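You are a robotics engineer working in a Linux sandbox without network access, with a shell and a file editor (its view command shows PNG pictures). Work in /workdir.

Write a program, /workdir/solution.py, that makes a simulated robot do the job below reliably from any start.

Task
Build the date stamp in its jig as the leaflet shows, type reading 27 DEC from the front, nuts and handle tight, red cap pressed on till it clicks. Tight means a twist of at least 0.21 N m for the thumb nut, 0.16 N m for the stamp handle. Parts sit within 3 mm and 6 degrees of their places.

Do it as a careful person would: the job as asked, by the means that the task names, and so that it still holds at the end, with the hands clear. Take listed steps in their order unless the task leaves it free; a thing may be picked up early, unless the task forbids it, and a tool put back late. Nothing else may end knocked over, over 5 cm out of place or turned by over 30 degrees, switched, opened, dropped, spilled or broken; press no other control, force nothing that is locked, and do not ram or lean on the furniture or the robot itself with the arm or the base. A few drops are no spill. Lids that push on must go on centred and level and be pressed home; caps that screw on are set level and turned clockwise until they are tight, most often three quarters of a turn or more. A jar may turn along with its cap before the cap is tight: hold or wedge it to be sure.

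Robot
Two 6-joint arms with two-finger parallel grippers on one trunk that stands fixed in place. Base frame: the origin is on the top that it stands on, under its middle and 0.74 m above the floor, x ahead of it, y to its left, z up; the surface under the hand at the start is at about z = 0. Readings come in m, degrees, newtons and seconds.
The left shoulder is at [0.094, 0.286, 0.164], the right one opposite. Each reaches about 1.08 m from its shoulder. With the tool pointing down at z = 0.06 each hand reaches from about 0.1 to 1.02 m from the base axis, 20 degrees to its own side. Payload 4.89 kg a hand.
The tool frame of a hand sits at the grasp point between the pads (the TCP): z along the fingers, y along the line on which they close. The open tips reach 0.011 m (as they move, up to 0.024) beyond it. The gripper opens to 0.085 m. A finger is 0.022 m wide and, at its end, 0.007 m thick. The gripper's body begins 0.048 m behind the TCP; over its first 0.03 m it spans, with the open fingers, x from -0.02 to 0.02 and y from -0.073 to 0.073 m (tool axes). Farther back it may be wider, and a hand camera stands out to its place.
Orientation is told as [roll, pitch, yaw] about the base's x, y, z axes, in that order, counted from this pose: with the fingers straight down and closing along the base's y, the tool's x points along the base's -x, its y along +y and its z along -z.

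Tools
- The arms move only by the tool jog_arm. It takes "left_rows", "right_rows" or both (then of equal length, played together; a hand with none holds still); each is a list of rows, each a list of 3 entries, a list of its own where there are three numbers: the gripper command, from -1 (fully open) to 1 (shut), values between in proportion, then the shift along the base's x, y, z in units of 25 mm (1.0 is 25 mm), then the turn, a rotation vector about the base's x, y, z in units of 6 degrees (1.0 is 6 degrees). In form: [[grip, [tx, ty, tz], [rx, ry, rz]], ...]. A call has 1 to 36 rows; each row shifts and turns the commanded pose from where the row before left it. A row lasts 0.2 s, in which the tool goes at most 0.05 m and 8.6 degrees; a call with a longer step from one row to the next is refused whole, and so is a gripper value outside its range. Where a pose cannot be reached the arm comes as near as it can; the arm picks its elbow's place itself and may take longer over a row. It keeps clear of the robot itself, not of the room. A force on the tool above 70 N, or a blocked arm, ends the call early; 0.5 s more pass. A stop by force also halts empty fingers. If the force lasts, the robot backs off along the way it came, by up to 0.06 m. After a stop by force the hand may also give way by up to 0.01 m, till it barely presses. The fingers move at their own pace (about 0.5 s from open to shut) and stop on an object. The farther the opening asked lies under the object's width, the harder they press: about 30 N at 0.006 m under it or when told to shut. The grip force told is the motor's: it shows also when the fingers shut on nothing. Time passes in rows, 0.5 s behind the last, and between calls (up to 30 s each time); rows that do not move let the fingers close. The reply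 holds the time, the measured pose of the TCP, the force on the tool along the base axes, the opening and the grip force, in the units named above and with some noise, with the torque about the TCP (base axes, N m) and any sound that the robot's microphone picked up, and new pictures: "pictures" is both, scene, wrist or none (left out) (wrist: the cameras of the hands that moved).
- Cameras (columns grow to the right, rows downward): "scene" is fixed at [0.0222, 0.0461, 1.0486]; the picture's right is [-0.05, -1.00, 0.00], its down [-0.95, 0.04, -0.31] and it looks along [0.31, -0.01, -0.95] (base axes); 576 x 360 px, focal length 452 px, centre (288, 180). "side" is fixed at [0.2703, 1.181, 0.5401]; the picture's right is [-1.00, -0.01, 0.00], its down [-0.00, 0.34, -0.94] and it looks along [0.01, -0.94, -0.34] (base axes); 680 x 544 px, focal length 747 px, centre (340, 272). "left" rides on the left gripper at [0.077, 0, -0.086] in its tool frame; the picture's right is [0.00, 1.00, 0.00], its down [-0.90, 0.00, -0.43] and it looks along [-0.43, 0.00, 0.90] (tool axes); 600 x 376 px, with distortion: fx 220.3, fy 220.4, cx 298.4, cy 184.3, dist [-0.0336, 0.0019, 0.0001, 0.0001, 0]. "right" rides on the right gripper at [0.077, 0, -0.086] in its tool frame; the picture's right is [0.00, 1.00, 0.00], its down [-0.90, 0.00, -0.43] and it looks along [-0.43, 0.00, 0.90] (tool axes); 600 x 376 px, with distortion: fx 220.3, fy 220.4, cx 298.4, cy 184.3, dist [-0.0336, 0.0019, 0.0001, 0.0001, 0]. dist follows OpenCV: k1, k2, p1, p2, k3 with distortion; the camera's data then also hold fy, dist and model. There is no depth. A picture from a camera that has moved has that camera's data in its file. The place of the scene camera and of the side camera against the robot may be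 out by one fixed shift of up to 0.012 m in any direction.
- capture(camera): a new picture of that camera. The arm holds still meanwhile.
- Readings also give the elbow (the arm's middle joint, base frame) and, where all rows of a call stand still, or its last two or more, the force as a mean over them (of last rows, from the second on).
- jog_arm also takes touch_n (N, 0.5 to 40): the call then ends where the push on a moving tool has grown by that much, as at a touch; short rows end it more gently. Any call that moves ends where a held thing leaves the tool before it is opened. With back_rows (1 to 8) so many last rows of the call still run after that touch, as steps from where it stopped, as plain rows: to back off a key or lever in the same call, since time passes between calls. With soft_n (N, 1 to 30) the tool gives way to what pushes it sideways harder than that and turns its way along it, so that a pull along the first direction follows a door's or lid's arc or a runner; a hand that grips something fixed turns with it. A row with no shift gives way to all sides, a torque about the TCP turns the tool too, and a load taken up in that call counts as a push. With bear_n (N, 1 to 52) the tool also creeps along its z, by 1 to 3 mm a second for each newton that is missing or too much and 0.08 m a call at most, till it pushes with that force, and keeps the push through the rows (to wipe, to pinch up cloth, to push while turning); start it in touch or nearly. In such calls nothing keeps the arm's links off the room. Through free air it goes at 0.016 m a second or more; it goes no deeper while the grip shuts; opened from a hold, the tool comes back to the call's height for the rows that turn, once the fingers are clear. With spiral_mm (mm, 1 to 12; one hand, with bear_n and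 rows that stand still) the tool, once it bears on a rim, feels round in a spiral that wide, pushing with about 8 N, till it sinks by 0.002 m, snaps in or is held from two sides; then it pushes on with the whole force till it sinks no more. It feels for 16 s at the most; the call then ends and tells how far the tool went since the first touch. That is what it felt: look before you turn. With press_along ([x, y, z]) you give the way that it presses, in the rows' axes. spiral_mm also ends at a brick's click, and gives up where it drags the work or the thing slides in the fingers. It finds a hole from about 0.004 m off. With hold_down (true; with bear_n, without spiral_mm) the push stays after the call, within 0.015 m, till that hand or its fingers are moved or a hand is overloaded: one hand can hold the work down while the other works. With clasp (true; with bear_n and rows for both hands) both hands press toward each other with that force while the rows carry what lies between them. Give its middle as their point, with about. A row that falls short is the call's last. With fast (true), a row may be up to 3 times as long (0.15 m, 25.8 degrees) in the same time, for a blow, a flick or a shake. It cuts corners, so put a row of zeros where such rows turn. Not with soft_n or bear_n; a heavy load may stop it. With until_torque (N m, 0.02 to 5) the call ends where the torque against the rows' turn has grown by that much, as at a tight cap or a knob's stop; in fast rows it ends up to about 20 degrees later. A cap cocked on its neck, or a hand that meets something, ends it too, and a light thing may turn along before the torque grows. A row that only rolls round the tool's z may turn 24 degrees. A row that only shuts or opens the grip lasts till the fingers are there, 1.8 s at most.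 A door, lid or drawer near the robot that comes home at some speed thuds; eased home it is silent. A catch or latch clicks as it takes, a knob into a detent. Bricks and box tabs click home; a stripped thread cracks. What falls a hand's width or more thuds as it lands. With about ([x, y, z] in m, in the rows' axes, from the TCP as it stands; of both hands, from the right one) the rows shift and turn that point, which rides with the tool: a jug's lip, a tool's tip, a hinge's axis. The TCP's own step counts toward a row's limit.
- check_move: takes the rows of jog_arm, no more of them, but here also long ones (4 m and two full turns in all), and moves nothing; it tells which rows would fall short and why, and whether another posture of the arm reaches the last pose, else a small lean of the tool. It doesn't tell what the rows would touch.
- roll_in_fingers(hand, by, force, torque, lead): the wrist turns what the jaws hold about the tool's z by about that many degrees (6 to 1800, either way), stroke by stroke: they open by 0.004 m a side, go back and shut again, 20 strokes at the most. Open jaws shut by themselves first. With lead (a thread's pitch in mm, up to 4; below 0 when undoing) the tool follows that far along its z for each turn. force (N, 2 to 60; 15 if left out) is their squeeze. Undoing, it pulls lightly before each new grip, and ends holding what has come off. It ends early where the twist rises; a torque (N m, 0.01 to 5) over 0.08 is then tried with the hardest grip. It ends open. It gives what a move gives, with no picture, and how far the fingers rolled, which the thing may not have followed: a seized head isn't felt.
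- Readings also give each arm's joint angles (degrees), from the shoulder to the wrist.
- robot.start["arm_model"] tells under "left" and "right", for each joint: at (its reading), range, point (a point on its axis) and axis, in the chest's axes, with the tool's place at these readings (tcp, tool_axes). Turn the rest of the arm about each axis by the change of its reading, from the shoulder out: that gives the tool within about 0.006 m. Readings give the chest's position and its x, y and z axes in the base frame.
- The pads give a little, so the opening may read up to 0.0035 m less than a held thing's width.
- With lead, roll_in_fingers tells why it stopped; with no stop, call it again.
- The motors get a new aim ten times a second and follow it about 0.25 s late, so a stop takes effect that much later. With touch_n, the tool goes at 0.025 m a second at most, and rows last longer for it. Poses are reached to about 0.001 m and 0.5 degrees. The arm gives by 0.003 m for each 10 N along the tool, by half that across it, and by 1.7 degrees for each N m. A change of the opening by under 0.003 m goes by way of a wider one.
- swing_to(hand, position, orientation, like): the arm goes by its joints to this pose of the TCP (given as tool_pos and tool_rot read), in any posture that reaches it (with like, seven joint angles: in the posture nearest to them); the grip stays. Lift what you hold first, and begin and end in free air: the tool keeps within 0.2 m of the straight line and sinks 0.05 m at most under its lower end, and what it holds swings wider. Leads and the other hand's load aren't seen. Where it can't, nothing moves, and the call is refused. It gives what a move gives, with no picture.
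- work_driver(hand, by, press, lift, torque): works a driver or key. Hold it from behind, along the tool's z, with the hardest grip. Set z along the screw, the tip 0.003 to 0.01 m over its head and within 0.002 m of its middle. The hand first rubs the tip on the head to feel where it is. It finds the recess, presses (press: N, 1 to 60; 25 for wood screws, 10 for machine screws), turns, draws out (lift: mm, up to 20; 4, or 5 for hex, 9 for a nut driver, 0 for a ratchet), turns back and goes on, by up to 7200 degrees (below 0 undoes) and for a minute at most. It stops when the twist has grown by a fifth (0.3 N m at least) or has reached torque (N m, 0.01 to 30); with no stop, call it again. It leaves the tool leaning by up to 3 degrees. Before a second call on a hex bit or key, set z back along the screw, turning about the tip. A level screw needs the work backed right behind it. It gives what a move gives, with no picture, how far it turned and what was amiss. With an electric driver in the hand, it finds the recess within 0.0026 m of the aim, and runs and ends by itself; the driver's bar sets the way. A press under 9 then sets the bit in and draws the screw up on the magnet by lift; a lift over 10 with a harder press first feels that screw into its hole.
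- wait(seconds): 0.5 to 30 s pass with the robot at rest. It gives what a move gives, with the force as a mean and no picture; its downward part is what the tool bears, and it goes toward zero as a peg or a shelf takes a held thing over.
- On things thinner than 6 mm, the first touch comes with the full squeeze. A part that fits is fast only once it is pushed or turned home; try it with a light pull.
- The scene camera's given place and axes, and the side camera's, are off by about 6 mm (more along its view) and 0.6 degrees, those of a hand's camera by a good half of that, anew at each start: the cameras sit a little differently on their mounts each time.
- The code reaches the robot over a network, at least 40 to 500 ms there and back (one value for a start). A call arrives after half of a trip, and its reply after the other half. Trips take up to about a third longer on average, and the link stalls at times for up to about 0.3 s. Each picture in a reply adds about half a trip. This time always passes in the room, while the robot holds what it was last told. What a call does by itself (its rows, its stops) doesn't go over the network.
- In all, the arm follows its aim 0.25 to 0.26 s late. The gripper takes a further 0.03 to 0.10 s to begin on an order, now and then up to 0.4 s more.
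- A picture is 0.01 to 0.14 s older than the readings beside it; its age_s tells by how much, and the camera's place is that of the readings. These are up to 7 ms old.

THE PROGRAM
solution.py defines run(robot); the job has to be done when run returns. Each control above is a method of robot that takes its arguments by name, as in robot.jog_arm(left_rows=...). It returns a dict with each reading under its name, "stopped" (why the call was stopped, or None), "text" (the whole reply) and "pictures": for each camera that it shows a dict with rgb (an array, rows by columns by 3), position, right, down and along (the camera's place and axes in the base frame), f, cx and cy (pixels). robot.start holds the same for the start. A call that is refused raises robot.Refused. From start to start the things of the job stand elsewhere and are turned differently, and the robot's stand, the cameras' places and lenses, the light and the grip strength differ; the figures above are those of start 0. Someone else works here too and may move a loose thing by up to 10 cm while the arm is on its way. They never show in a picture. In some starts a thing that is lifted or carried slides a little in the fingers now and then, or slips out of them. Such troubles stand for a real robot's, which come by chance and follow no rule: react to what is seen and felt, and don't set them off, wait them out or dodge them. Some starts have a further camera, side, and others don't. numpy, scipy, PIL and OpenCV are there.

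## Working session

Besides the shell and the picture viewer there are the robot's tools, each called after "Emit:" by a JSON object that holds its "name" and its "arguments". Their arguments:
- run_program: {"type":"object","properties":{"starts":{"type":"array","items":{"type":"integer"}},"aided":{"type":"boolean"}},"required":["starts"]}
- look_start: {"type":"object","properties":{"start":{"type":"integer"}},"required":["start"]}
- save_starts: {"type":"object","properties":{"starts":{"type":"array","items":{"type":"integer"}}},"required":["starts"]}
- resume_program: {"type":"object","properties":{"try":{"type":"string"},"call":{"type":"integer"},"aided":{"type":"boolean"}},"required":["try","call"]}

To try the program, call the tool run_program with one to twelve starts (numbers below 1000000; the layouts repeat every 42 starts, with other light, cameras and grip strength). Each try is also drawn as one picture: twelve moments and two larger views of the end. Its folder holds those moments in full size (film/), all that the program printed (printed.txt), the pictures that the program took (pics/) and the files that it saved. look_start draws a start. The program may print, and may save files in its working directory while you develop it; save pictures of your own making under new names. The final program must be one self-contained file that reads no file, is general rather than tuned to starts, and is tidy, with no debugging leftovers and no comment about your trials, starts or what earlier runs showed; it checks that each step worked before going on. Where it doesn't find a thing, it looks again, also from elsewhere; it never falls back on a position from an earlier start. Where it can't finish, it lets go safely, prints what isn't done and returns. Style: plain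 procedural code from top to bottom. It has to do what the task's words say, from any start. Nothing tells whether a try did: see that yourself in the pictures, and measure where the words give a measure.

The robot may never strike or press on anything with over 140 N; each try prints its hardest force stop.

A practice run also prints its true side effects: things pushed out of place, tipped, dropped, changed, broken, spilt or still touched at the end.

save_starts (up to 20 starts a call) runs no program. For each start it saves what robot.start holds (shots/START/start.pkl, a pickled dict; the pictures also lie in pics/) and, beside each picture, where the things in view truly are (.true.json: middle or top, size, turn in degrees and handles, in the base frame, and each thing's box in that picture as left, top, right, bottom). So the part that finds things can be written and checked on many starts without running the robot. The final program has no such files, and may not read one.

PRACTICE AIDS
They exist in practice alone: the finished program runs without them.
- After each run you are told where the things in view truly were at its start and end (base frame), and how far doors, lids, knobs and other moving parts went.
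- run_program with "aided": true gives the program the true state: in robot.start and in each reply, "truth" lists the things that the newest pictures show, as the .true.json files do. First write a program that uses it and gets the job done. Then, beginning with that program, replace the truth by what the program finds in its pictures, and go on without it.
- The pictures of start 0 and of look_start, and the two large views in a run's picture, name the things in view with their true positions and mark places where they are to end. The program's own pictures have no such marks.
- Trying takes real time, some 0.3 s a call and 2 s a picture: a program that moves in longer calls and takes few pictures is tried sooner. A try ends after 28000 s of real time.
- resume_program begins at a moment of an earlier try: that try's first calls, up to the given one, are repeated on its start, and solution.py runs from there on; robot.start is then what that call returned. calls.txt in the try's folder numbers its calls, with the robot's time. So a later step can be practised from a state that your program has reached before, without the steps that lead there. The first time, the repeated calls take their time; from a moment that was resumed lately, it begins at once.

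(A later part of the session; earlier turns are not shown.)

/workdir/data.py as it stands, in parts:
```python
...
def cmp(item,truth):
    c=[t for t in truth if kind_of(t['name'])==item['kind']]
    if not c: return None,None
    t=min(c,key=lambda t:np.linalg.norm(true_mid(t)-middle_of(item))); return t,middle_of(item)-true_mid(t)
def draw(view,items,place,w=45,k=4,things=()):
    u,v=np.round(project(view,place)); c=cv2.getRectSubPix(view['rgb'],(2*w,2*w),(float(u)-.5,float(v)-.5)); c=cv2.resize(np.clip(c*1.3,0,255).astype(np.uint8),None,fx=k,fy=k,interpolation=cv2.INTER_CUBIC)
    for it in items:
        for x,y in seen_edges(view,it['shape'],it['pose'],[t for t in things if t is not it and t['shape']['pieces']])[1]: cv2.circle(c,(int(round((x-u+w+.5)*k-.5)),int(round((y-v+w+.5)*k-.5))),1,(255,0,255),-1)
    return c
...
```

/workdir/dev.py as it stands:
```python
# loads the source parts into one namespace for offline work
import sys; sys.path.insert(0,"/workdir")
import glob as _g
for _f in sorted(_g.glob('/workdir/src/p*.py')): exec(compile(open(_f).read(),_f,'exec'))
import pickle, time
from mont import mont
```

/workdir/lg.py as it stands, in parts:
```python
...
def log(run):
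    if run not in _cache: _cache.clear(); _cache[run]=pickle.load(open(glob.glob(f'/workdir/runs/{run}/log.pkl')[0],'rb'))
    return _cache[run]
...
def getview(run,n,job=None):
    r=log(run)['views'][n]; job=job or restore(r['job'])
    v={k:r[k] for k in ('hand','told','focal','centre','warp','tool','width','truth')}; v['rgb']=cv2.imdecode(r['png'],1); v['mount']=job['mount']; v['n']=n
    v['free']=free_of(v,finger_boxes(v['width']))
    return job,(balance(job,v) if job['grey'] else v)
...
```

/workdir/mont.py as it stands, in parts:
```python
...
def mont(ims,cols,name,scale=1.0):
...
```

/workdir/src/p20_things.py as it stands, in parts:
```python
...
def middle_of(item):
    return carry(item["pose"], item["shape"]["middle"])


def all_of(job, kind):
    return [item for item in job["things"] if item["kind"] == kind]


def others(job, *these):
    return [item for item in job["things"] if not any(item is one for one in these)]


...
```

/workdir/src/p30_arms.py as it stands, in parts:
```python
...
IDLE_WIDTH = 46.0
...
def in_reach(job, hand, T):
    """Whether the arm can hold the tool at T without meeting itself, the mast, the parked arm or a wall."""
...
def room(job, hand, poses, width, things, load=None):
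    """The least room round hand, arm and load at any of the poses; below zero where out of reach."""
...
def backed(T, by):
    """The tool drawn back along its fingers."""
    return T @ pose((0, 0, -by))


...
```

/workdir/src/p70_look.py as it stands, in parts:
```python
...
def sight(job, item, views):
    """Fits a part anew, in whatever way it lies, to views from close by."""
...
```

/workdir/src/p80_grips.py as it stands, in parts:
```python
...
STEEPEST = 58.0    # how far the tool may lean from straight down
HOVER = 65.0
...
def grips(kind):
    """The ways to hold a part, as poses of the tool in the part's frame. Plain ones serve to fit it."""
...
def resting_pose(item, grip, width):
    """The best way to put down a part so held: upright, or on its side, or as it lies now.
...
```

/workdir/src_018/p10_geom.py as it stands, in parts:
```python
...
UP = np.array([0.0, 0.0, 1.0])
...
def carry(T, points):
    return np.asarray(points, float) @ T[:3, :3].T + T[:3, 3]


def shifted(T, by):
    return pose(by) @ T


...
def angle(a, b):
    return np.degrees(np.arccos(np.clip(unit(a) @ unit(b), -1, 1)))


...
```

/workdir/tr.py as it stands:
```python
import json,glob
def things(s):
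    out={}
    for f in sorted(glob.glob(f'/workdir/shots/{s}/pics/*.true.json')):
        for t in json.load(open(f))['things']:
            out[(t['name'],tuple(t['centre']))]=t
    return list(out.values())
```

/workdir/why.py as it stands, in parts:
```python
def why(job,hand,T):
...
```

```bash
cd /workdir && for k in nut cap handle plate; do echo $k; grep -h " sight " runs/01[6-9]_*/log.txt | grep " $k" | sed -E 's/.*tilt ([0-9]+) s([0-9.]+).*ERR.*tilt ([0-9.A-Za-z]+).*/\2(\1|\3)/; s/.*tilt ([0-9]+) s([0-9.]+).*/\2(\1)/' | sort | tr '\n' ' '; echo; done; cat t19.py; cat lg.py; cat t16.py
```

```text
nut
0.52(43|90) 0.64(0|7) 0.65(0|7) 0.67(0|0) 0.68(55|53) 0.70(0|0) 0.71(0|0) 0.71(0|0) 0.71(0|0) 0.71(0|0) 0.71(0|0) 0.71(0|0) 0.72(0|0) 0.72(0|0) 0.72(0|0) 0.72(0|0) 0.72(0|0) 0.72(0|0) 0.72(0|0) 0.72(0|0) 0.72(0|0) 0.72(0|0) 0.72(0|0) 0.72(0|0) 0.73(0|0) 0.73(0|0) 0.73(0|0) 0.73(0|0) 0.73(0|0) 0.73(0|0) 0.73(0|0) 0.73(0|0) 0.73(0|0) 0.73(0|0) 0.73(0|0) 0.73(0|0) 0.73(0|0) 0.73(0|0) 0.73(0|0) 0.73(0|0) 0.73(50|51) 0.74(0|0) 0.74(0|0) 0.74(0|0) 0.74(0|0) 0.74(0|0) 0.74(0|0) 0.74(0|0) 0.74(0|0) 0.74(0|0) 0.74(0|0) 0.74(0|0) 0.74(0|0) 0.74(0|0) 0.74(0|0) 0.74(0|0) 0.74(0|0) 0.74(180|180) 0.74(180|180) 0.74(180|180) 0.75(0|0) 0.75(0|0) 0.75(0|0) 0.75(0|0) 0.75(0|0) 0.75(0|0) 0.75(0|0) 0.75(180|180) 0.75(180|180) 0.75(180|180) 0.75(180|180) 0.76(0|0) 0.76(0|0) 0.76(0|0) 0.76(0|0) 0.76(0|0) 0.76(0|0) 0.77(0|0) 0.77(0|0) 0.77(0|0) 0.77(0|0) 0.77(0|0) 0.77(0|0) 0.77(0|0) 0.77(0|0) 0.77(0|0) 0.77(0|0) 0.77(0|0) 0.78(0|0) 0.78(0|0) 0.78(0|0) 0.78(0|0) 0.78(0|0) 0.78(0|0) 0.78(0|0) 0.78(0|0) 0.78(0|0) 0.78(13|11) 0.78(36|0) 0.79(0|0) 0.79(0|0) 0.79(0|0) 0.79(0|0) 0.79(0|0) 0.79(0|0) 0.79(0|0) 0.79(0|0) 0.79(0|0) 0.79(0|0) 0.79(0|0) 0.80(0|0) 0.80(0|0) 0.80(37|38) 0.81(0|0) 
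cap
0.67(0|0) 0.73(0|20) 0.73(0|20) 0.74(0|20) 0.74(0|20) 0.74(0|20) 0.75(0|20) 0.75(0|20) 0.75(0|20) 0.75(0|20) 0.76(0|20) 0.78(0|0) 0.78(0|19) 0.80(0|0) 0.80(61|20) 0.82(0|20) 0.83(0|0) 0.83(0|0) 0.83(0|0) 0.83(0|20) 0.83(22|20) 0.83(25|20) 0.84(0|0) 0.84(22|20) 0.85(0|0) 0.85(0|0) 0.85(0|0) 0.85(0|0) 0.85(0|0) 0.86(0|0) 0.86(0|0) 0.86(0|0) 0.86(0|0) 0.87(0|0) 0.87(0|0) 0.88(0|0) 0.88(0|0) [639 939s] sight raised the cap is not where it was [648 953s] sight raised the cap is not where it was [657 969s] sight raised the cap is not where it was [663 980s] sight raised the cap is not where it was [672 993s] sight raised the cap is not where it was [678 1004s] sight raised the cap is not where it was [684 1011s] sight raised the cap is not where it was [693 1024s] sight raised the cap is not where it was [702 1041s] sight raised the cap is not where it was [708 1052s] sight raised the cap is not where it was [714 1059s] sight raised the cap is not where it was [720 1067s] sight raised the cap is not where it was [729 1080s] sight raised the cap is not where it was [735 1091s] sight raised the cap is not where it was 
handle
0.47(81|81) 0.48(0|0) 0.49(0|0) 0.49(0|0) 0.50(0|0) 0.51(0|0) 0.51(0|0) 0.51(0|0) 0.52(82|81) 0.52(82|81) 0.53(0|0) 0.53(0|0) 0.54(0|0) 0.54(91|91) 0.56(0|0) 0.56(0|0) 0.57(0|0) 0.57(0|0) 0.58(0|0) 0.58(0|0) 0.59(0|0) 0.59(0|0) 0.59(0|0) 0.59(82|81) 0.60(0|0) 0.60(0|0) 0.61(0|0) 0.61(0|0) 0.65(0|0) [1006 1384s] sight raised the handle is not where it was [1052 1447s] sight raised the handle is not where it was [1107 1519s] sight raised the handle is not where it was [663 934s] sight raised the handle is not where it was [709 996s] sight raised the handle is not where it was [749 1133s] sight raised the handle is not where it was [764 1067s] sight raised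 the handle is not where it was [790 1202s] sight raised the handle is not where it was [810 1130s] sight raised the handle is not where it was [905 1252s] sight raised the handle is not where it was [951 1314s] sight raised the handle is not where it was 
plate
0.51(15|0) 0.58(5|0) 0.67(0|0) 0.67(6|5) 0.68(9|9) 0.69(0|0) 0.69(0|0) 0.69(4|4) 0.70(0|0) 0.70(0|0) 0.70(9|9) 0.70(9|9) 0.70(9|9) 0.72(0|0) 0.72(0|5) 0.72(10|9) 0.72(5|6) 0.72(9|9) 0.72(9|9) 0.73(11|9) 0.73(8|0) 0.73(9|9) 0.73(9|9) 0.73(9|9) 0.74(0|0) 0.74(0|0) 0.74(6|0) 0.75(0|0) 0.75(3|3) 0.75(5|0) 0.76(5|0) 0.77(0|0) 0.77(3|3) 0.77(4|0) 0.77(4|0) 0.77(6|0) 0.77(6|0) 0.77(6|0) 0.77(6|0) 0.78(4|0) 0.78(4|0) 0.78(6|0) 0.78(6|0) 0.78(7|0) 0.79(0|0) 0.79(4|0) 0.79(6|0) 0.79(6|0) 0.79(6|0) 0.80(0|0) 0.80(0|0) 0.80(0|0) 0.80(3|0) 0.82(9|0) 0.83(0|0) 0.84(0|0) 
exec(open('/workdir/lg.py').read())
# re-run the searches of a run for one kind: groups of views given as a-b
run,kind=sys.argv[1:3]
for g in sys.argv[3:]:
    a,b=map(int,g.split('-')); L=log(run); job=restore(L['views'][min(b+1,len(L['views'])-1)]['job']); job['things']=[t for t in job['things'] if t['kind']!=kind or t['fitted']]
    V=[getview(run,n,job)[1] for n in range(a,b+1)]; truth=V[-1]['truth']+V[len(V)//2]['truth']; t0=time.time()
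    fits=[]; _loc=locate
    def locate(*a): r=_loc(*a); fits.append(r); return r
    F=find_parts(job,V,kind,PARTS[kind]-len(all_of(job,kind)),job['things'],carry(V[1]['tool'],(70,0,225)) if b-a<4 else None); locate=_loc
    print(g,'%.0fs'%(time.time()-t0),[(middle_of(i).round(),round(angle(i['pose'][:3,2],UP)),round(i['support'],2),cmp(i,truth)[1]) for i in F],'all',[round(f['support'],2) for f in fits])
exec(open('/workdir/data.py').read())
np.set_printoptions(suppress=True,precision=1,linewidth=200)
_cache={}
def log(run):
    if run not in _cache: _cache.clear(); _cache[run]=pickle.load(open(glob.glob(f'/workdir/runs/{run}/log.pkl')[0],'rb'))
    return _cache[run]
def restore(blob):
    st=pickle.loads(blob); st['things']=[dict(t,shape=SHAPES.get(t['kind'],t['shape'])) for t in st['things']]
    st['held']={h:None if i is None else st['things'][i] for h,i in st.pop('held_i').items()}; return st
def getview(run,n,job=None):
    r=log(run)['views'][n]; job=job or restore(r['job'])
    v={k:r[k] for k in ('hand','told','focal','centre','warp','tool','width','truth')}; v['rgb']=cv2.imdecode(r['png'],1); v['mount']=job['mount']; v['n']=n
    v['free']=free_of(v,finger_boxes(v['width']))
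    return job,(balance(job,v) if job['grey'] else v)
def held_views(run):
    return [n for n,r in enumerate(log(run)['views']) if any(i is not None for i in pickle.loads(r['job'])['held_i'].values())]
exec(open('/workdir/lg.py').read())
# run kind w k views...  : overlay of the job's item right after the views
run,kind,w,k=sys.argv[1],sys.argv[2],int(sys.argv[3]),int(sys.argv[4]); ims=[]
for n in map(int,sys.argv[5:]):
    L=log(run); job,v=getview(run,n); later=restore(L['views'][min(n+2,len(L['views'])-1)]['job'])
    P=carry(v['tool'],(25,0,100)); it=min([t for t in later['things'] if t['kind']==kind] or [t for t in job['things'] if t['kind']==kind],key=lambda t:np.linalg.norm(middle_of(t)-P))
    ims+=[draw(v,[],middle_of(it),w,k),draw(v,[it],middle_of(it),w,k)]
mont(ims,min(len(ims),1440//(2*w*k)),'a.png')
```

```bash
cd /workdir && grep -n "red cap" runs/019_start70/log.txt | head; sed -n '/==== step red cap/,$p' runs/019_start70/log.txt | cut -c1-200 | head -50; cat data.py | head -60; cat scene.py
```

```text
463:[1013 1583s] ==== step red cap real 2178 cpu 173
464:[1013 1583s] == install red cap
784:[1511 2162s] install raised the red cap would not go to its place
785:[1511 2162s] take_step raised the red cap would not go to its place
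[1013 1583s] ==== step red cap real 2178 cpu 173
[1013 1583s] == install red cap
[1013 1583s]  plan cpu 0.6 None
[1014 1583s]    short: right hand would fall short: row 17, 19, 20 (row 17: the arm would meet the robot's body; short by 0.018 m and 2.0 degrees; no clear posture reaches the last po
[1015 1583s]    short: right hand would fall short: row 21, 22, 23 (row 21: the arm would meet the robot's body; short by 0.019 m and 0.0 degrees; no clear posture reaches the last po
[1016 1583s]    short: right hand would fall short: row 19, 20 (row 19: the arm would meet the robot's body; short by 0.008 m and 0.0 degrees; no clear posture reaches the last pose f
[1017 1583s]    short: right hand would fall short: row 24 (row 24: the arm would meet the robot's body; short by 0.008 m and 1.0 degrees; no clear posture reaches the last pose from 
[1017 1583s]    route right [ 235.2 -482.8  198.6] None cpu 0.3
[1023 1592s]  sight v[197, 198] cap at [ 170.7 -460.1   12.4] tilt 22 s0.84  ERR [ 0.7 -0.1  0.4] tilt 20 cpu 0.1
[1023 1592s]  plan cpu 0.4 None
[1023 1592s] grasp raised no hand gets at the cap
[1032 1600s] search_near cpu 0 [ 170.7 -460.1   12.4] ['cap at [ 170.2 -460.2   11.1] tilt 0 s0.77']
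[1032 1600s]  plan cpu 0.5 None
[1038 1606s]  sight v[202, 203] cap at [ 170.  -458.9   10.5] tilt 0 s0.74  ERR [ 0.   1.1 -1.5] tilt 20 cpu 0.1
[1038 1606s]  plan cpu 0.5 None
[1038 1606s] grasp raised no hand gets at the cap
[1055 1622s]    route left [435.  301.9 323.1] None cpu 0.0
[1072 1637s]    route right [ 435.  -192.8  339.3] None cpu 0.0
[1072 1637s] survey cpu 17 {'left': 552, 'right': -676, 'back': 592} views 214
[1072 1637s]        jig at [209.9 -54.9  14. ] tilt 0 s0.00  ERR [-0.1  0.1 -0. ] tilt 0
[1072 1637s]        frame at [209.5 -54.7  50.5] tilt 0 s0.00  ERR [-0.5  0.3  2.5] tilt 0 dyaw 0.1
[1072 1637s]        nut at [210.7  27.6  69.5] tilt 0 s0.76  ERR [1.7 0.6 0.5] tilt 0
[1072 1637s]        blockD at [210.  -60.5  34. ] tilt 0 s0.77 m0.91  ERR [ 0.  -0.5  0. ] tilt 0 dyaw -0.6
[1072 1637s]        blockE at [210.2 -84.7  34. ] tilt 0 s0.82 m0.94  ERR [ 0.2 -0.7  0. ] tilt 0 dyaw 0.3
[1072 1637s]        block7 at [210.2 -26.   34. ] tilt 0 s0.73 m0.93  ERR [ 0.2 -0.  -0. ] tilt 0 dyaw -0.7
[1072 1637s]        block2 at [210.8  -2.4  34. ] tilt 0 s0.75 m0.94  ERR [ 0.8 -0.4 -0. ] tilt 0 dyaw -0.5
[1072 1637s]        blockC at [ 209.9 -107.7   34. ] tilt 0 s0.74 m0.94  ERR [-0.1  0.3  0. ] tilt 0 dyaw 0.1
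[1072 1637s]        plate at [209.5 -54.4  64.5] tilt 0 s0.77  ERR [-0.5  0.6  0.5] tilt 0 dyaw -0.6
[1072 1637s]        nut at [ 209.7 -136.2   69.5] tilt 0 s0.72  ERR [-0.3  0.8  0.5] tilt 0
[1072 1637s]        handle at [210.4 -54.2  98.3] tilt 0 s0.52  ERR [ 0.4  0.8 -0.7] tilt 0
[1072 1637s]        board at [ 209.2 -334.9   10.5] tilt 0 s0.71  ERR [ 0.2  0.1 -0.5] tilt 0
[1072 1637s]        case at [210.4 189.6  13. ] tilt 0 s0.69  ERR [ 0.4 -0.4  0. ] tilt 0
[1072 1637s]        leaflet at [ 472.5 -298.7  132.5] tilt 0 s0.56  ERR [ 1.5 -2.7 -0.5] tilt 0
[1072 1637s]        cap at [ 169.4 -461.    11.1] tilt 25 s0.80  ERR [-0.6 -1.  -0.9] tilt 20
[1072 1637s]        plate at [210.9 -69.   66.3] tilt 3 s0.61  ERR [  0.9 -14.    2.3] tilt 0 dyaw -0.1
[1072 1637s]        block5 at [240.2 132.7  26.1] tilt 0 s0.86 m0.91  ERR [ 0.2 -0.3  0.1] tilt 0 dyaw 1.4
[1072 1637s]        blockN at [240.4 208.4  26.4] tilt 0 s0.77 m0.87  ERR [ 0.4 -0.6  0.4] tilt 0 dyaw 1.5
[1072 1637s]        block1 at [180.3 170.5  26.2] tilt 0 s0.71 m0.85  ERR [ 0.3 -0.5  0.2] tilt 0 dyaw 0.4
[1072 1637s]  plan cpu 0.4 None
[1078 1665s]  sight v[214, 215] cap at [ 170.2 -459.5   12.3] tilt 0 s0.82  ERR [0.2 0.5 0.3] tilt 20 cpu 0.1
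[1078 1665s]  plan cpu 0.5 None
[1078 1665s] grasp raised no hand gets at the cap
[1079 1665s]    short: right hand would fall short: row 3, 4, 5, 6, 7 (row 3: the arm would meet the robot's body; short by 0.015 m and 6.0 degrees; another posture of the arm reaches
[1080 1665s]    short: right hand would fall short: row 3, 4, 5, 6, 7 (row 3: the arm would meet the robot's body; short by 0.015 m and 6.0 degrees; another posture of the arm reaches
[1081 1665s]    short: right hand would fall short: row 3, 4, 5, 6, 7 (row 3: the arm would meet the robot's body; short by 0.015 m and 6.0 degrees; another posture of the arm reaches
[1082 1665s]    short: right hand would fall short: row 5, 6, 7, 8, 9 (row 5: the arm would meet the robot's body; short by 0.017 m and 7.0 degrees; another posture of the arm reaches
[1082 1665s]    route right [ 240.2 -549.5  225. ] None cpu 0.1
[1083 1665s]    short: right hand would fall short: row 3, 4, 5, 6, 7 (row 3: the arm would meet the robot's body; short by 0.015 m and 6.0 degrees; another posture of the arm reaches
[1084 1665s]    short: right hand would fall short: row 3, 4, 5, 6, 7 (row 3: the arm would meet the robot's body; short by 0.015 m and 6.0 degrees; another posture of the arm reaches
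[1085 1665s]    short: right hand would fall short: row 3, 4, 5, 6, 7 (row 3: the arm would meet the robot's body; short by 0.015 m and 6.0 degrees; another posture of the arm reaches
exec(open('/workdir/dev.py').read())
import types, glob
from tr import things as _things
def tool_from_pic(pic):
    C=pose_from_axes(1000*np.array(pic['position']),pic['down'],pic['along'])
    M=pose_from_axes((77,0,-86),(-0.9026,0,-0.4305),(-0.4305,0,0.9026)); return C@inverse(M)
def fake_job(s):
    st=pickle.load(open(f'/workdir/shots/{s%42}/start.pkl','rb')); st={k:v for k,v in st.items() if k!='pictures'}
    return new_job(types.SimpleNamespace(start=st))
def mkview(job,hand,pic,width):
    pic=dict(pic)
    if pic['rgb'].ndim<3: pic['rgb']=cv2.imdecode(pic['rgb'],1)
    T=tool_from_pic(pic); job['reading']=dict(job['reading'])
    job['reading'].update({hand+'_tool_pos':T[:3,3]/1000,hand+'_tool_rot':Rotation.from_matrix((T@DOWN)[:3,:3]).as_euler('xyz',degrees=True),hand+'_gripper_width':width/1000})
    return view_of(job,hand,pic)
def survey_data(s):
    job=fake_job(s); f=sorted(glob.glob(f'/workdir/runs/*_start{s}/survey.pkl'))
    if f:
        out,truth=pickle.load(open(f[-1],'rb')); V=[mkview(job,o['hand'],o['pic'],o['width']) for o in out]
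    else:
        S=pickle.load(open(f'/workdir/runs/012_start{s}/shots.pkl','rb')); truth=_things(s)
        V=[mkview(job,o['cam'],o['pic'],85) for o in S if o['tag']=='survey']
    return job,V,truth
ALL=[0,2,5,28,32,33,37,8,27,29,34,35,38]
def kind_of(n):
    for k in ('block','plate','nut','cap','handle','jig','frame','case','board','leaflet','shirt'):
        if k in n: return k
def prep(s):
    job,V,truth=survey_data(s); find_grey(job,V); V=[balance(job,v) for v in V]
    return job,V,truth
def true_mid(t): return np.array(t['centre'])*1000
def cmp(item,truth):
    c=[t for t in truth if kind_of(t['name'])==item['kind']]
    if not c: return None,None
    t=min(c,key=lambda t:np.linalg.norm(true_mid(t)-middle_of(item))); return t,middle_of(item)-true_mid(t)
def draw(view,items,place,w=45,k=4,things=()):
    u,v=np.round(project(view,place)); c=cv2.getRectSubPix(view['rgb'],(2*w,2*w),(float(u)-.5,float(v)-.5)); c=cv2.resize(np.clip(c*1.3,0,255).astype(np.uint8),None,fx=k,fy=k,interpolation=cv2.INTER_CUBIC)
    for it in items:
        for x,y in seen_edges(view,it['shape'],it['pose'],[t for t in things if t is not it and t['shape']['pieces']])[1]: cv2.circle(c,(int(round((x-u+w+.5)*k-.5)),int(round((y-v+w+.5)*k-.5))),1,(255,0,255),-1)
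    return c
import os
def prep2(s):
    job,V,truth=prep(s); f=f'/workdir/v/prep{s}.pkl'
    if os.path.exists(f):
        th,m,job['table']=pickle.load(open(f,'rb')); job['things']=[dict(t,shape=SHAPES.get(t['kind'],t['shape'])) for t in th]; job['mount'].update(m)
    else:
        find_surroundings(job,V); calibrate(job,V); pickle.dump((job['things'],job['mount'],job['table']),open(f,'wb'))
    return job,V,truth
NAME={'one':'1','two':'2','five':'5','seven':'7','c':'C','d':'D','e':'E','n':'N'}
exec(open('/workdir/lg.py').read())
def scene(s):
    T=_things(s); job=fake_job(s); by={}
    for t in T: by.setdefault(kind_of(t['name']),[]).append(t)
    sh=true_mid(by['shirt'][0]) if 'shirt' in by else None
    jig=true_mid(by['jig'][0])[:2] if 'jig' in by else true_mid(by['frame'][0])[:2] if 'frame' in by else np.round((sh[:2]-(257,143))/50)*50+(10,-5)
    job['table']={'left':jig[1]+620,'right':jig[1]-625,'back':jig[0]+390}
    job['things']=[dict(thing(k,pose((*jig,0),UP*-90)),fitted=True) for k in('jig','frame')]
    def mk(k,t):
        R=pose(turn=UP*t['yaw']); it=thing(k,shifted(R,true_mid(t)-carry(R,SHAPES[k]['middle'])))
        low=carry(it['pose'],SHAPES[k]['corners'])[:,2].min()
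        if low<1.5 or t.get('tilt',0)>60: it['pose']=shifted(it['pose'],-low*UP)
        it['true_tilt']=t.get('tilt',0)
        if k=='block': it.update(sign=NAME[t['name'].split()[-1]],match=1,matches={g:float(g==NAME[t['name'].split()[-1]]) for g in SIGNS})
        return it
    for k in ('case','board','leaflet',*PARTS):
        job['things']+=[mk(k,t) for t in by.get(k,[])]
    if 'board' not in by: job['things'].append(thing('board',pose((jig[0],jig[1]-280,0),UP*-90)))
    if sh is not None:
        g=np.stack(np.meshgrid(*[np.arange(-100,101,8)]*2,np.arange(4,145,10)),-1).reshape(-1,3); g=g[np.linalg.norm(g/(100,110,150),axis=1)<1]+(*sh[:2],0)
        job['things'].append(thing("shirt", np.eye(4), {"pieces": [], "cloud": cKDTree(g), "middle": g.mean(0),"radius": np.linalg.norm(g - g.mean(0), axis=1).max()}))
    for h in SIDES:
        P=parking(h); job['reading'].update({h+'_tool_pos':P[:3,3]/1000,h+'_tool_rot':Rotation.from_matrix((P@DOWN)[:3,:3]).as_euler('xyz',degrees=True),h+'_gripper_width':.046})
    return job
if __name__=='__main__':
  for s in [int(a) for a in sys.argv[1:]] or range(42):
    job=scene(s); o='%2d'%s; t0=time.time()
    for step in STEPS:
        seat=dict(zip(("name", "kind", "sign", "on", "place"), step)); seat["base"] = next(item for item in all_of(job, seat["on"]) if item["fitted"])
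        it=choose(job,seat)
        if it is None: o+=' ?'; job['things'].append(dict(thing(seat['kind'],seat_pose(seat)),fitted=True)); continue
        r=plan_grip(job,it,seat,others(job,it)); o+=' '+(seat['sign'] or seat['kind'][:3])
        o+=':NONE%s'%middle_of(it).round() if r is None else ':'+r['hand'][0]+('' if r['direct'] else '*%.0f'%angle(r['tool'][:3, 2], -UP))+('' if r['opening']-r['width']>15 else '/%d'%(r['opening']-r['width']))
        it['pose']=seat_pose(seat); it['fitted']=True
    print(o,'%.0fs'%(time.time()-t0),flush=True)
```

```bash
cd /workdir && python3 t16.py 019_start70 cap 60 3 197 198 202 203 && cat why.py
```

```text
def why(job,hand,T):
    arm = posture(job, hand, T); chain = arm["chain"]; o=[]
    if arm["offset"] < 145: o.append('off%.0f'%arm['offset'])
    if not 15 < arm["bend"] < 156: o.append('bend%.0f'%arm['bend'])
    if abs(arm["roll"]) > 168: o.append('roll')
    points = carry(T, hand_cloud(IDLE_WIDTH)[0][::5])
    if min(points[:, 1].min() - 20, chain[2:, 1].min() - 80) < job["table"]["right"]: o.append('wall%.0f'%(min(points[:, 1].min() - 20, chain[2:, 1].min() - 80)-job['table']['right']))
    if chain[:, 2].max() > 630: o.append('high')
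    for k, least in ((0, 102), (1, 92), (2, 92), (4, 55)):
        d=distance_to_link(points, chain[k], chain[k + 1])
        if d<=least: o.append('L%d:%.0f'%(k,d-least))
    return o
```

View /workdir/v/a.png

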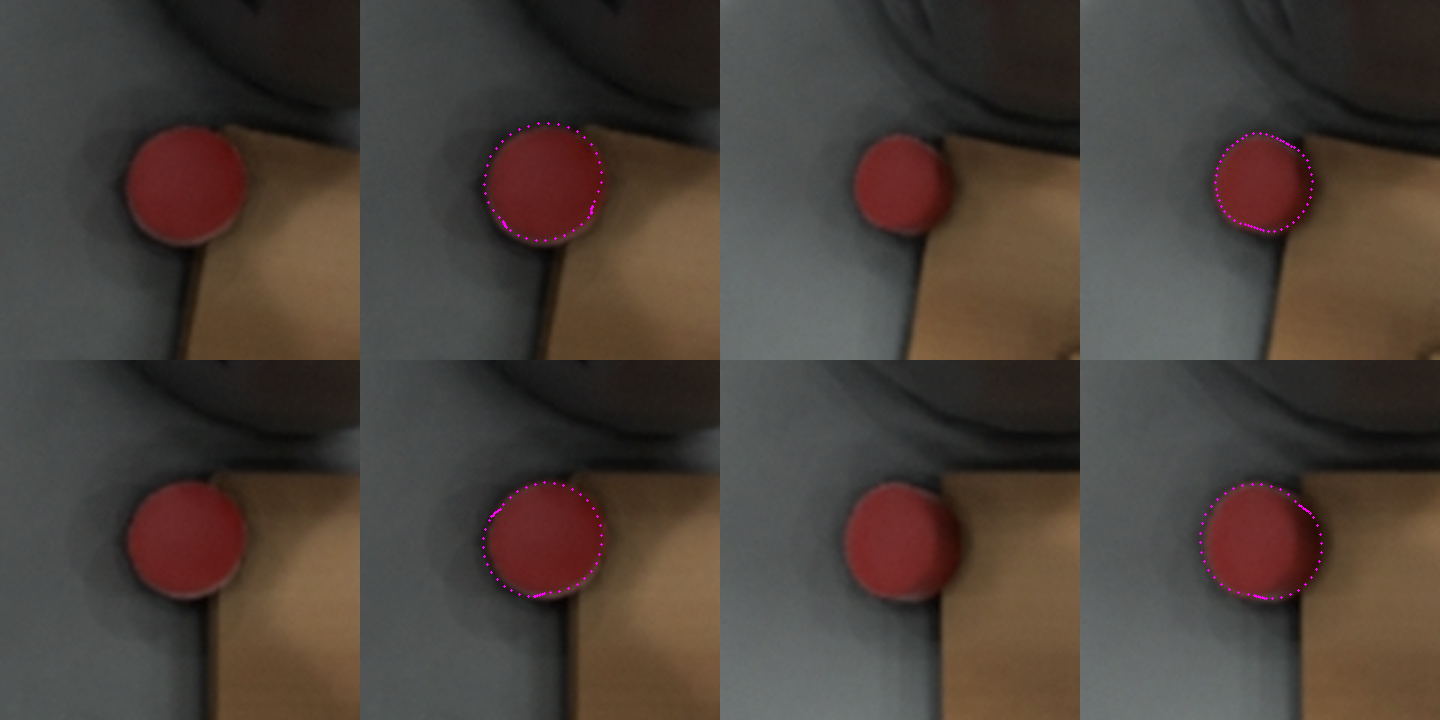

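```bash
cd /workdir && cat > t21.py <<'EOF'
exec(open('/workdir/lg.py').read()); exec(open('/workdir/why.py').read())
from collections import Counter
run='019_start70'; job,v=getview(run,199); job['reading']=dict(job['reading'])
it=[t for t in job['things'] if t['kind']=='cap']
if not it:
    job,v=getview(run,198); V=[getview(run,n,job)[1] for n in (197,198)]; it=all_of(job,'cap')[0]; sight(job,it,V)
else: it=it[0]
print(middle_of(it),angle(it['pose'][:3,2],UP),it['pose'][:3,2],job['table'])
things=others(job,it); C=Counter()
for g in grips('cap'):
    T=it['pose']@g['pose']
    if T[2,2]>=-np.cos(np.radians(STEEPEST)): continue
    if not in_reach(job,'right',T): C['reach']+=1; continue
    st=resting_pose(it,g['pose'],g['width'])[0]
    r1=room(job,'right',[T],g['width'],things); r2=room(job,'right',[shifted(T,15*UP),shifted(T,35*UP)],g['width'],things); r3=room(job,'right',[backed(T,HOVER)],IDLE_WIDTH,things)
    r4=room(job,'right',[T],g['width']+8,things)
    if r1>0: print('lean %.0f dir %.0f'%(angle(T[:3,2],-UP),np.degrees(np.arctan2(-T[1,2],-T[0,2]))),'st',st,'r %.1f %.1f %.1f %.1f'%(r1,r2,r3,r4),why(job,'right',shifted(T,35*UP)),why(job,'right',backed(T,HOVER)))
    else: C['room']+=1
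print(C)
EOF
python3 t21.py | head -60
```

```text
[ 170.7 -460.1   12.4] 21.557693713662488 [ 0.1 -0.4  0.9] {'left': 552.0, 'right': -676.0, 'back': np.float64(591.860298944128)}
lean 51 dir -15 st 1 r 1.1 16.1 -9.2 0.1 [] []
lean 38 dir -44 st 1 r 1.2 -inf -inf 0.5 ['L1:-9', 'L2:-8'] ['wall-5']
lean 38 dir -44 st 1 r 2.6 -inf -inf 1.9 ['L1:-8', 'L2:-8'] ['wall-5']
lean 48 dir -36 st 1 r 0.7 15.7 -inf -0.0 [] ['wall-32']
lean 48 dir -36 st 1 r 1.9 16.9 -inf 1.2 [] ['wall-33']
lean 48 dir -36 st 1 r 0.8 15.8 -inf -0.0 [] ['wall-32']
lean 48 dir -36 st 1 r 2.0 17.0 -inf 1.2 [] ['wall-33']
Counter({'reach': 1435, 'room': 52})
```

```bash
cd /workdir && head -30 t17.py t18.py t20.py t9.py; cat ed.py sl.sh
```

```text
==> t17.py <==
exec(open('/workdir/lg.py').read())
for run in sorted(os.path.basename(p) for p in glob.glob('/workdir/runs/01[789]_*')):
    L=log(run); job=restore(L['states'][0][2]); out={k:[] for k in('brown','wood')}
    H=all_of(job,'handle'); B=all_of(job,'board')
    if not H or not B: print(run,'missing'); continue
    for n,r in enumerate(L['views'][:18]):
        _,v=getview(run,n,job)
        eye=camera(v)[:3,3]
        P=carry(H[0]['pose'],np.vstack([ring(11,66,12),ring(3,55,4)])); s=project(v,P); 
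        if np.linalg.norm(eye-P[0])<480: out['brown'].append(sample(v['tint'],s[in_view(v,s)]))
        P=carry(B[0]['pose'],np.array([[x,y,8] for x in(-105,-80,0,80,105) for y in(0,50)])); s=project(v,P); out['wood'].append(sample(v['tint'],s[in_view(v,s)]))
    print(run,*[(k,np.percentile(np.vstack(o),(10,50,90),axis=0).T.round(2).tolist()) for k,o in out.items()],'%.2f'%H[0]['support'])

==> t18.py <==
exec(open('/workdir/t15.py').read().split('if __name__==')[0]); exec(open('/workdir/why.py').read())
L=log('019_start50'); job=restore(L['views'][27]['job']); job.update({k:v for k,v in fake_job(0).items() if k in('parked','robot')})
seat=dict(zip(("name", "kind", "sign", "on", "place"), STEPS[1])); seat['base']=all_of(job,'frame')[0]
it=min(all_of(job,'block'),key=lambda t:np.linalg.norm(middle_of(t)-(456,266,10)))
r=plan_grip(job,it,seat,others(job,it)); print(show(r),posture(job,'left',r['tool'])['roll'])
it.update(width=r['width'],grip=r['pose'],found=it['pose'],in_hand=inverse(r['pose'])); S=shifted(r['tool'],35*UP); put(job,'left',S); job['held']['left']=it; job['reading']['left_gripper_width']=.024
T=shifted(next(free_spots(job,'left',it,seat)),45*UP); print(T[:3,3],posture(job,'left',T)['roll'])
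for h in (115,200):
  C=[S,lifted(S,h),lifted(T,h),T]
  for A,B in zip(C,C[1:]):
    leg=sweep(job,'left',A,B); bt=[P for Q, R in zip([A] + leg, leg) for P in line(Q, R, 20)]
    print([(round(posture(job,'left',P)['roll']),why(job,'left',P),round(room(job,'left',[P],24,others(job,it)),0)) for P in bt])

==> t20.py <==
exec(open('/workdir/lg.py').read())
run='019_start70'; ims=[]
for a,b in ((139,141),(144,153)):
    L=log(run); job=restore(L['views'][b+1]['job']); job['things']=[t for t in job['things'] if t['kind']!='handle']
    V=[getview(run,n,job)[1] for n in range(a,b+1)]
    print(colour_peaks(job,V,'handle',HEIGHTS['handle'],np.array([260,-329,0]) if a<140 else None)[:16].round().tolist())
    print([t['centre'] for v in V for t in v['truth'] if t['name']=='stamp handle'])
    ims+=[draw(v,[],np.array([299,-408,17.]),60,2) for v in best_views(V,np.array([299,-408,17.]))]
mont(ims,6,'a.png')

==> t9.py <==
exec(open('/workdir/lg.py').read())
def sv(run):
    L=log(run); job=restore(L['states'][0][2]); job['things']=[t for t in job['things'] if t['kind'] not in PARTS]
    V=[getview(run,n,job)[1] for n,r in enumerate(L['views']) if r['call']<=L['states'][0][1]]
    truth=list({(t['name'],tuple(t['centre'])):t for v in V for t in v['truth']}.values()) or _things(int(run.split('start')[1])%42)
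    return job,V,truth
if __name__=='__main__':
  for pat in sys.argv[1:]:
    for run in sorted(os.path.basename(p) for p in glob.glob('/workdir/runs/'+pat+'*')):
        job,V,truth=sv(run); o=run
        for kind,n in PARTS.items():
            t0=time.time(); F=find_parts(job,V,kind,n,job['things']); job['things']+=F; o+=' %s(%d/%d %.0fs)'%(kind[:3],len(F),n,time.time()-t0)
            for it in F:
                t,e=cmp(it,truth); tl=angle(it['pose'][:3,2],UP)
                if kind=='block': o+=' %s%s'%(it['sign'],'' if NAME[t['name'].split()[-1]]==it['sign'] else '!')
                o+=('%.2f'%it['support'])[1:]+('?' if t is None else '' if np.linalg.norm(e)<3 and abs(tl-t.get('tilt',0))<5 else '[%s %.0f/%.0f]'%(e.round(),tl,t.get('tilt',0)))
        print(o)
import glob
def sub(a,b,f=None):
    fs=[f for f in ([f] if f else glob.glob('/workdir/src/p*.py')) if a in open(f).read()]
    assert len(fs)==1,(a,fs); s=open(fs[0]).read(); assert s.count(a)==1,(a,s.count(a)); open(fs[0],'w').write(s.replace(a,b))
def cut(a,b,new):
    "replace from a up to (not including) b; b None = end of file"
    fs=[f for f in glob.glob('/workdir/src/p*.py') if a in open(f).read()]; assert len(fs)==1,(a,fs)
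    s=open(fs[0]).read(); i=s.index(a); j=len(s) if b is None else s.index(b,i+1); open(fs[0],'w').write(s[:i]+new+s[j:])
#!/bin/bash
# short log: sl.sh run [from-pattern]
grep -v "settle\|  aim\|started\|free_roll\|shift \[0. 0. 0.\]" /workdir/runs/$1/log.txt | sed -n "/${2:-.}/,\$p" | sed 's/stopped in row//; s/ hand): /)/; s/the force on the tool changed by as much as/touch/; s/heard None//; s/would fall short//; s/the torque grew by the amount asked/snug/' | cut -c1-${3:-180}
```

```bash
cd /workdir && cat > t22.py <<'EOF'
exec(open('/workdir/lg.py').read())
import re
# re-run every logged close sighting (aided runs) and print those that are off
kinds=sys.argv[1].split(','); n=bad=0; sup={}; t0=time.time()
for pat in sys.argv[2:]:
  for run in sorted(os.path.basename(p) for p in glob.glob('/workdir/runs/'+pat+'*')):
    for l in open(f'/workdir/runs/{run}/log.txt'):
        m=re.search(r' sight v\[(\d+), (\d+)\] ([a-z]+)\S* at \[([^\]]*)\].*ERR',l)
        if not m or m[3] not in kinds: continue
        a,b=int(m[1]),int(m[2]); P=np.array(m[4].split(),float)
        job,v=getview(run,b); V=[getview(run,k,job)[1] for k in (a,b)]
        it=min([t for t in all_of(job,m[3]) if not t['fitted']],key=lambda t:np.linalg.norm(middle_of(t)-P))
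        n+=1
        try: sight(job,it,V)
        except Lost: print(run,a,b,m[3],'LOST'); bad+=1; continue
        t,e=cmp(it,V[0]['truth']+V[1]['truth']); tl=angle(it['pose'][:3,2],UP)
        if np.linalg.norm(e)>2.5 or abs(tl-t.get('tilt',0))>6: bad+=1; print(run,a,b,m[3],it['sign'],e,'%.0f/%.0f s%.2f'%(tl,t.get('tilt',0),it['support']))
        else: sup.setdefault(m[3],[]).append(it['support'])
print(n,bad,{k:np.percentile(v,(0,5,50)).round(3).tolist() for k,v in sup.items()},'%.0fs'%(time.time()-t0))
EOF
python3 t22.py nut,cap,handle,plate 017 018 019
```

```text
018_start46 104 105 nut None [ 4.1 -0.4 -0.2] 85/90 s0.64
018_start46 107 108 nut None [ 3.1 -7.5  5.6] 83/0 s0.49
019_start50 133 134 plate LOST
019_start70 202 203 cap None [ 0.   1.1 -1.5] 0/20 s0.74
019_start70 214 215 cap None [0.2 0.5 0.3] 0/20 s0.82
019_start70 219 220 cap None [ 0.2  0.8 -1.6] 0/20 s0.74
019_start70 231 232 cap None [ 1.7 -1.4  3. ] 61/20 s0.80
019_start70 236 237 cap None [ 0.2  0.6 -1.6] 0/20 s0.74
019_start70 248 249 cap None [-0.2  0.3 -1.2] 0/20 s0.75
019_start70 253 254 cap None [ 0.1  0.7 -1.7] 0/20 s0.75
019_start70 270 271 cap None [ 0.2  0.8 -1.5] 0/20 s0.73
019_start70 282 283 cap None [-0.1  0.2 -1. ] 0/20 s0.76
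019_start70 287 288 cap None [ 0.1  0.8 -1.9] 0/20 s0.83
019_start70 299 300 cap None [-0.2  0.3 -1.4] 0/20 s0.73
019_start70 304 305 cap None [ 0.2  0.9 -1.5] 0/20 s0.75
019_start70 321 322 cap None [ 0.3  0.9 -1.6] 0/20 s0.75
019_start77 113 114 cap None [-0.6  0.1  0.9] 0/19 s0.78
218 17 {'plate': [0.642, 0.674, 0.75], 'nut': [0.667, 0.711, 0.743], 'handle': [0.499, 0.503, 0.606], 'cap': [0.669, 0.779, 0.849]} 81s
```

```bash
cd /workdir && cat > t23.py <<'EOF'
exec(open('/workdir/lg.py').read())
# run kind a b : all candidate fits of a sighting, with overlay of the chosen
run,kind=sys.argv[1:3]; ims=[]
for a in map(int,sys.argv[3:]):
    b=a+1; job,v=getview(run,b); V=[getview(run,k,job)[1] for k in (a,b)]; P=carry(v['tool'],(25,0,100))
    it=min([t for t in all_of(job,kind) if not t['fitted']],key=lambda t:np.linalg.norm(middle_of(t)-P))
    _f=fitted; _l=levelled
    def levelled(views,item,things):
        r=_l(views,item,things); print('     free %.0f e%.0f s%.2f'%(angle(item['pose'][:3,2],UP),item['evidence'],item['support']),end=''); return r
    def fitted(*a):
        r=_f(*a); print(' ->',middle_of(r),'%.0f e%.0f s%.2f'%(angle(r['pose'][:3,2],UP),r['evidence'],r['support'])); return r
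    print(a,'truth',[(t['centre'],t.get('tilt')) for t in [cmp(it,V[0]['truth'])[0]] if t])
    try: sight(job,it,V)
    except Lost: print('lost')
    fitted,levelled=_f,_l
    for v in V: ims+=[draw(v,[],middle_of(it),45,4),draw(v,[it],middle_of(it),45,4)]
mont(ims,4,'a.png')
EOF
python3 t23.py 018_start46 nut 104 107
```

```text
104 truth [([0.356, -0.397, 0.013], 90)]
     free 136 e17 s0.45 -> [ 360.4 -393.9   16. ] 136 e17 s0.45
     free 43 e47 s0.60 -> [ 359.8 -396.4    5.9] 43 e29 s0.52
     free 160 e32 s0.50 -> [ 356.1 -398.    18.1] 160 e9 s0.42
     free 119 e36 s0.57 -> [ 358.4 -396.2   18.4] 119 e36 s0.57
     free 85 e56 s0.64 -> [ 360.1 -397.4   12.8] 85 e56 s0.64
107 truth [([0.342, -0.385, 0.008], 0)]
     free 10 e-25 s0.27 -> [ 339.5 -402.4    9. ] 10 e-25 s0.27
     free 62 e21 s0.52 -> [ 345.2 -393.4    9.4] 62 e8 s0.44
     free 47 e0 s0.39 -> [ 345.6 -396.1    3.1] 47 e-36 s0.23
     free 67 e18 s0.48 -> [ 346.8 -400.6   -3.5] 67 e-14 s0.32
     free 83 e18 s0.49 -> [ 345.1 -392.5   13.6] 83 e18 s0.49
```

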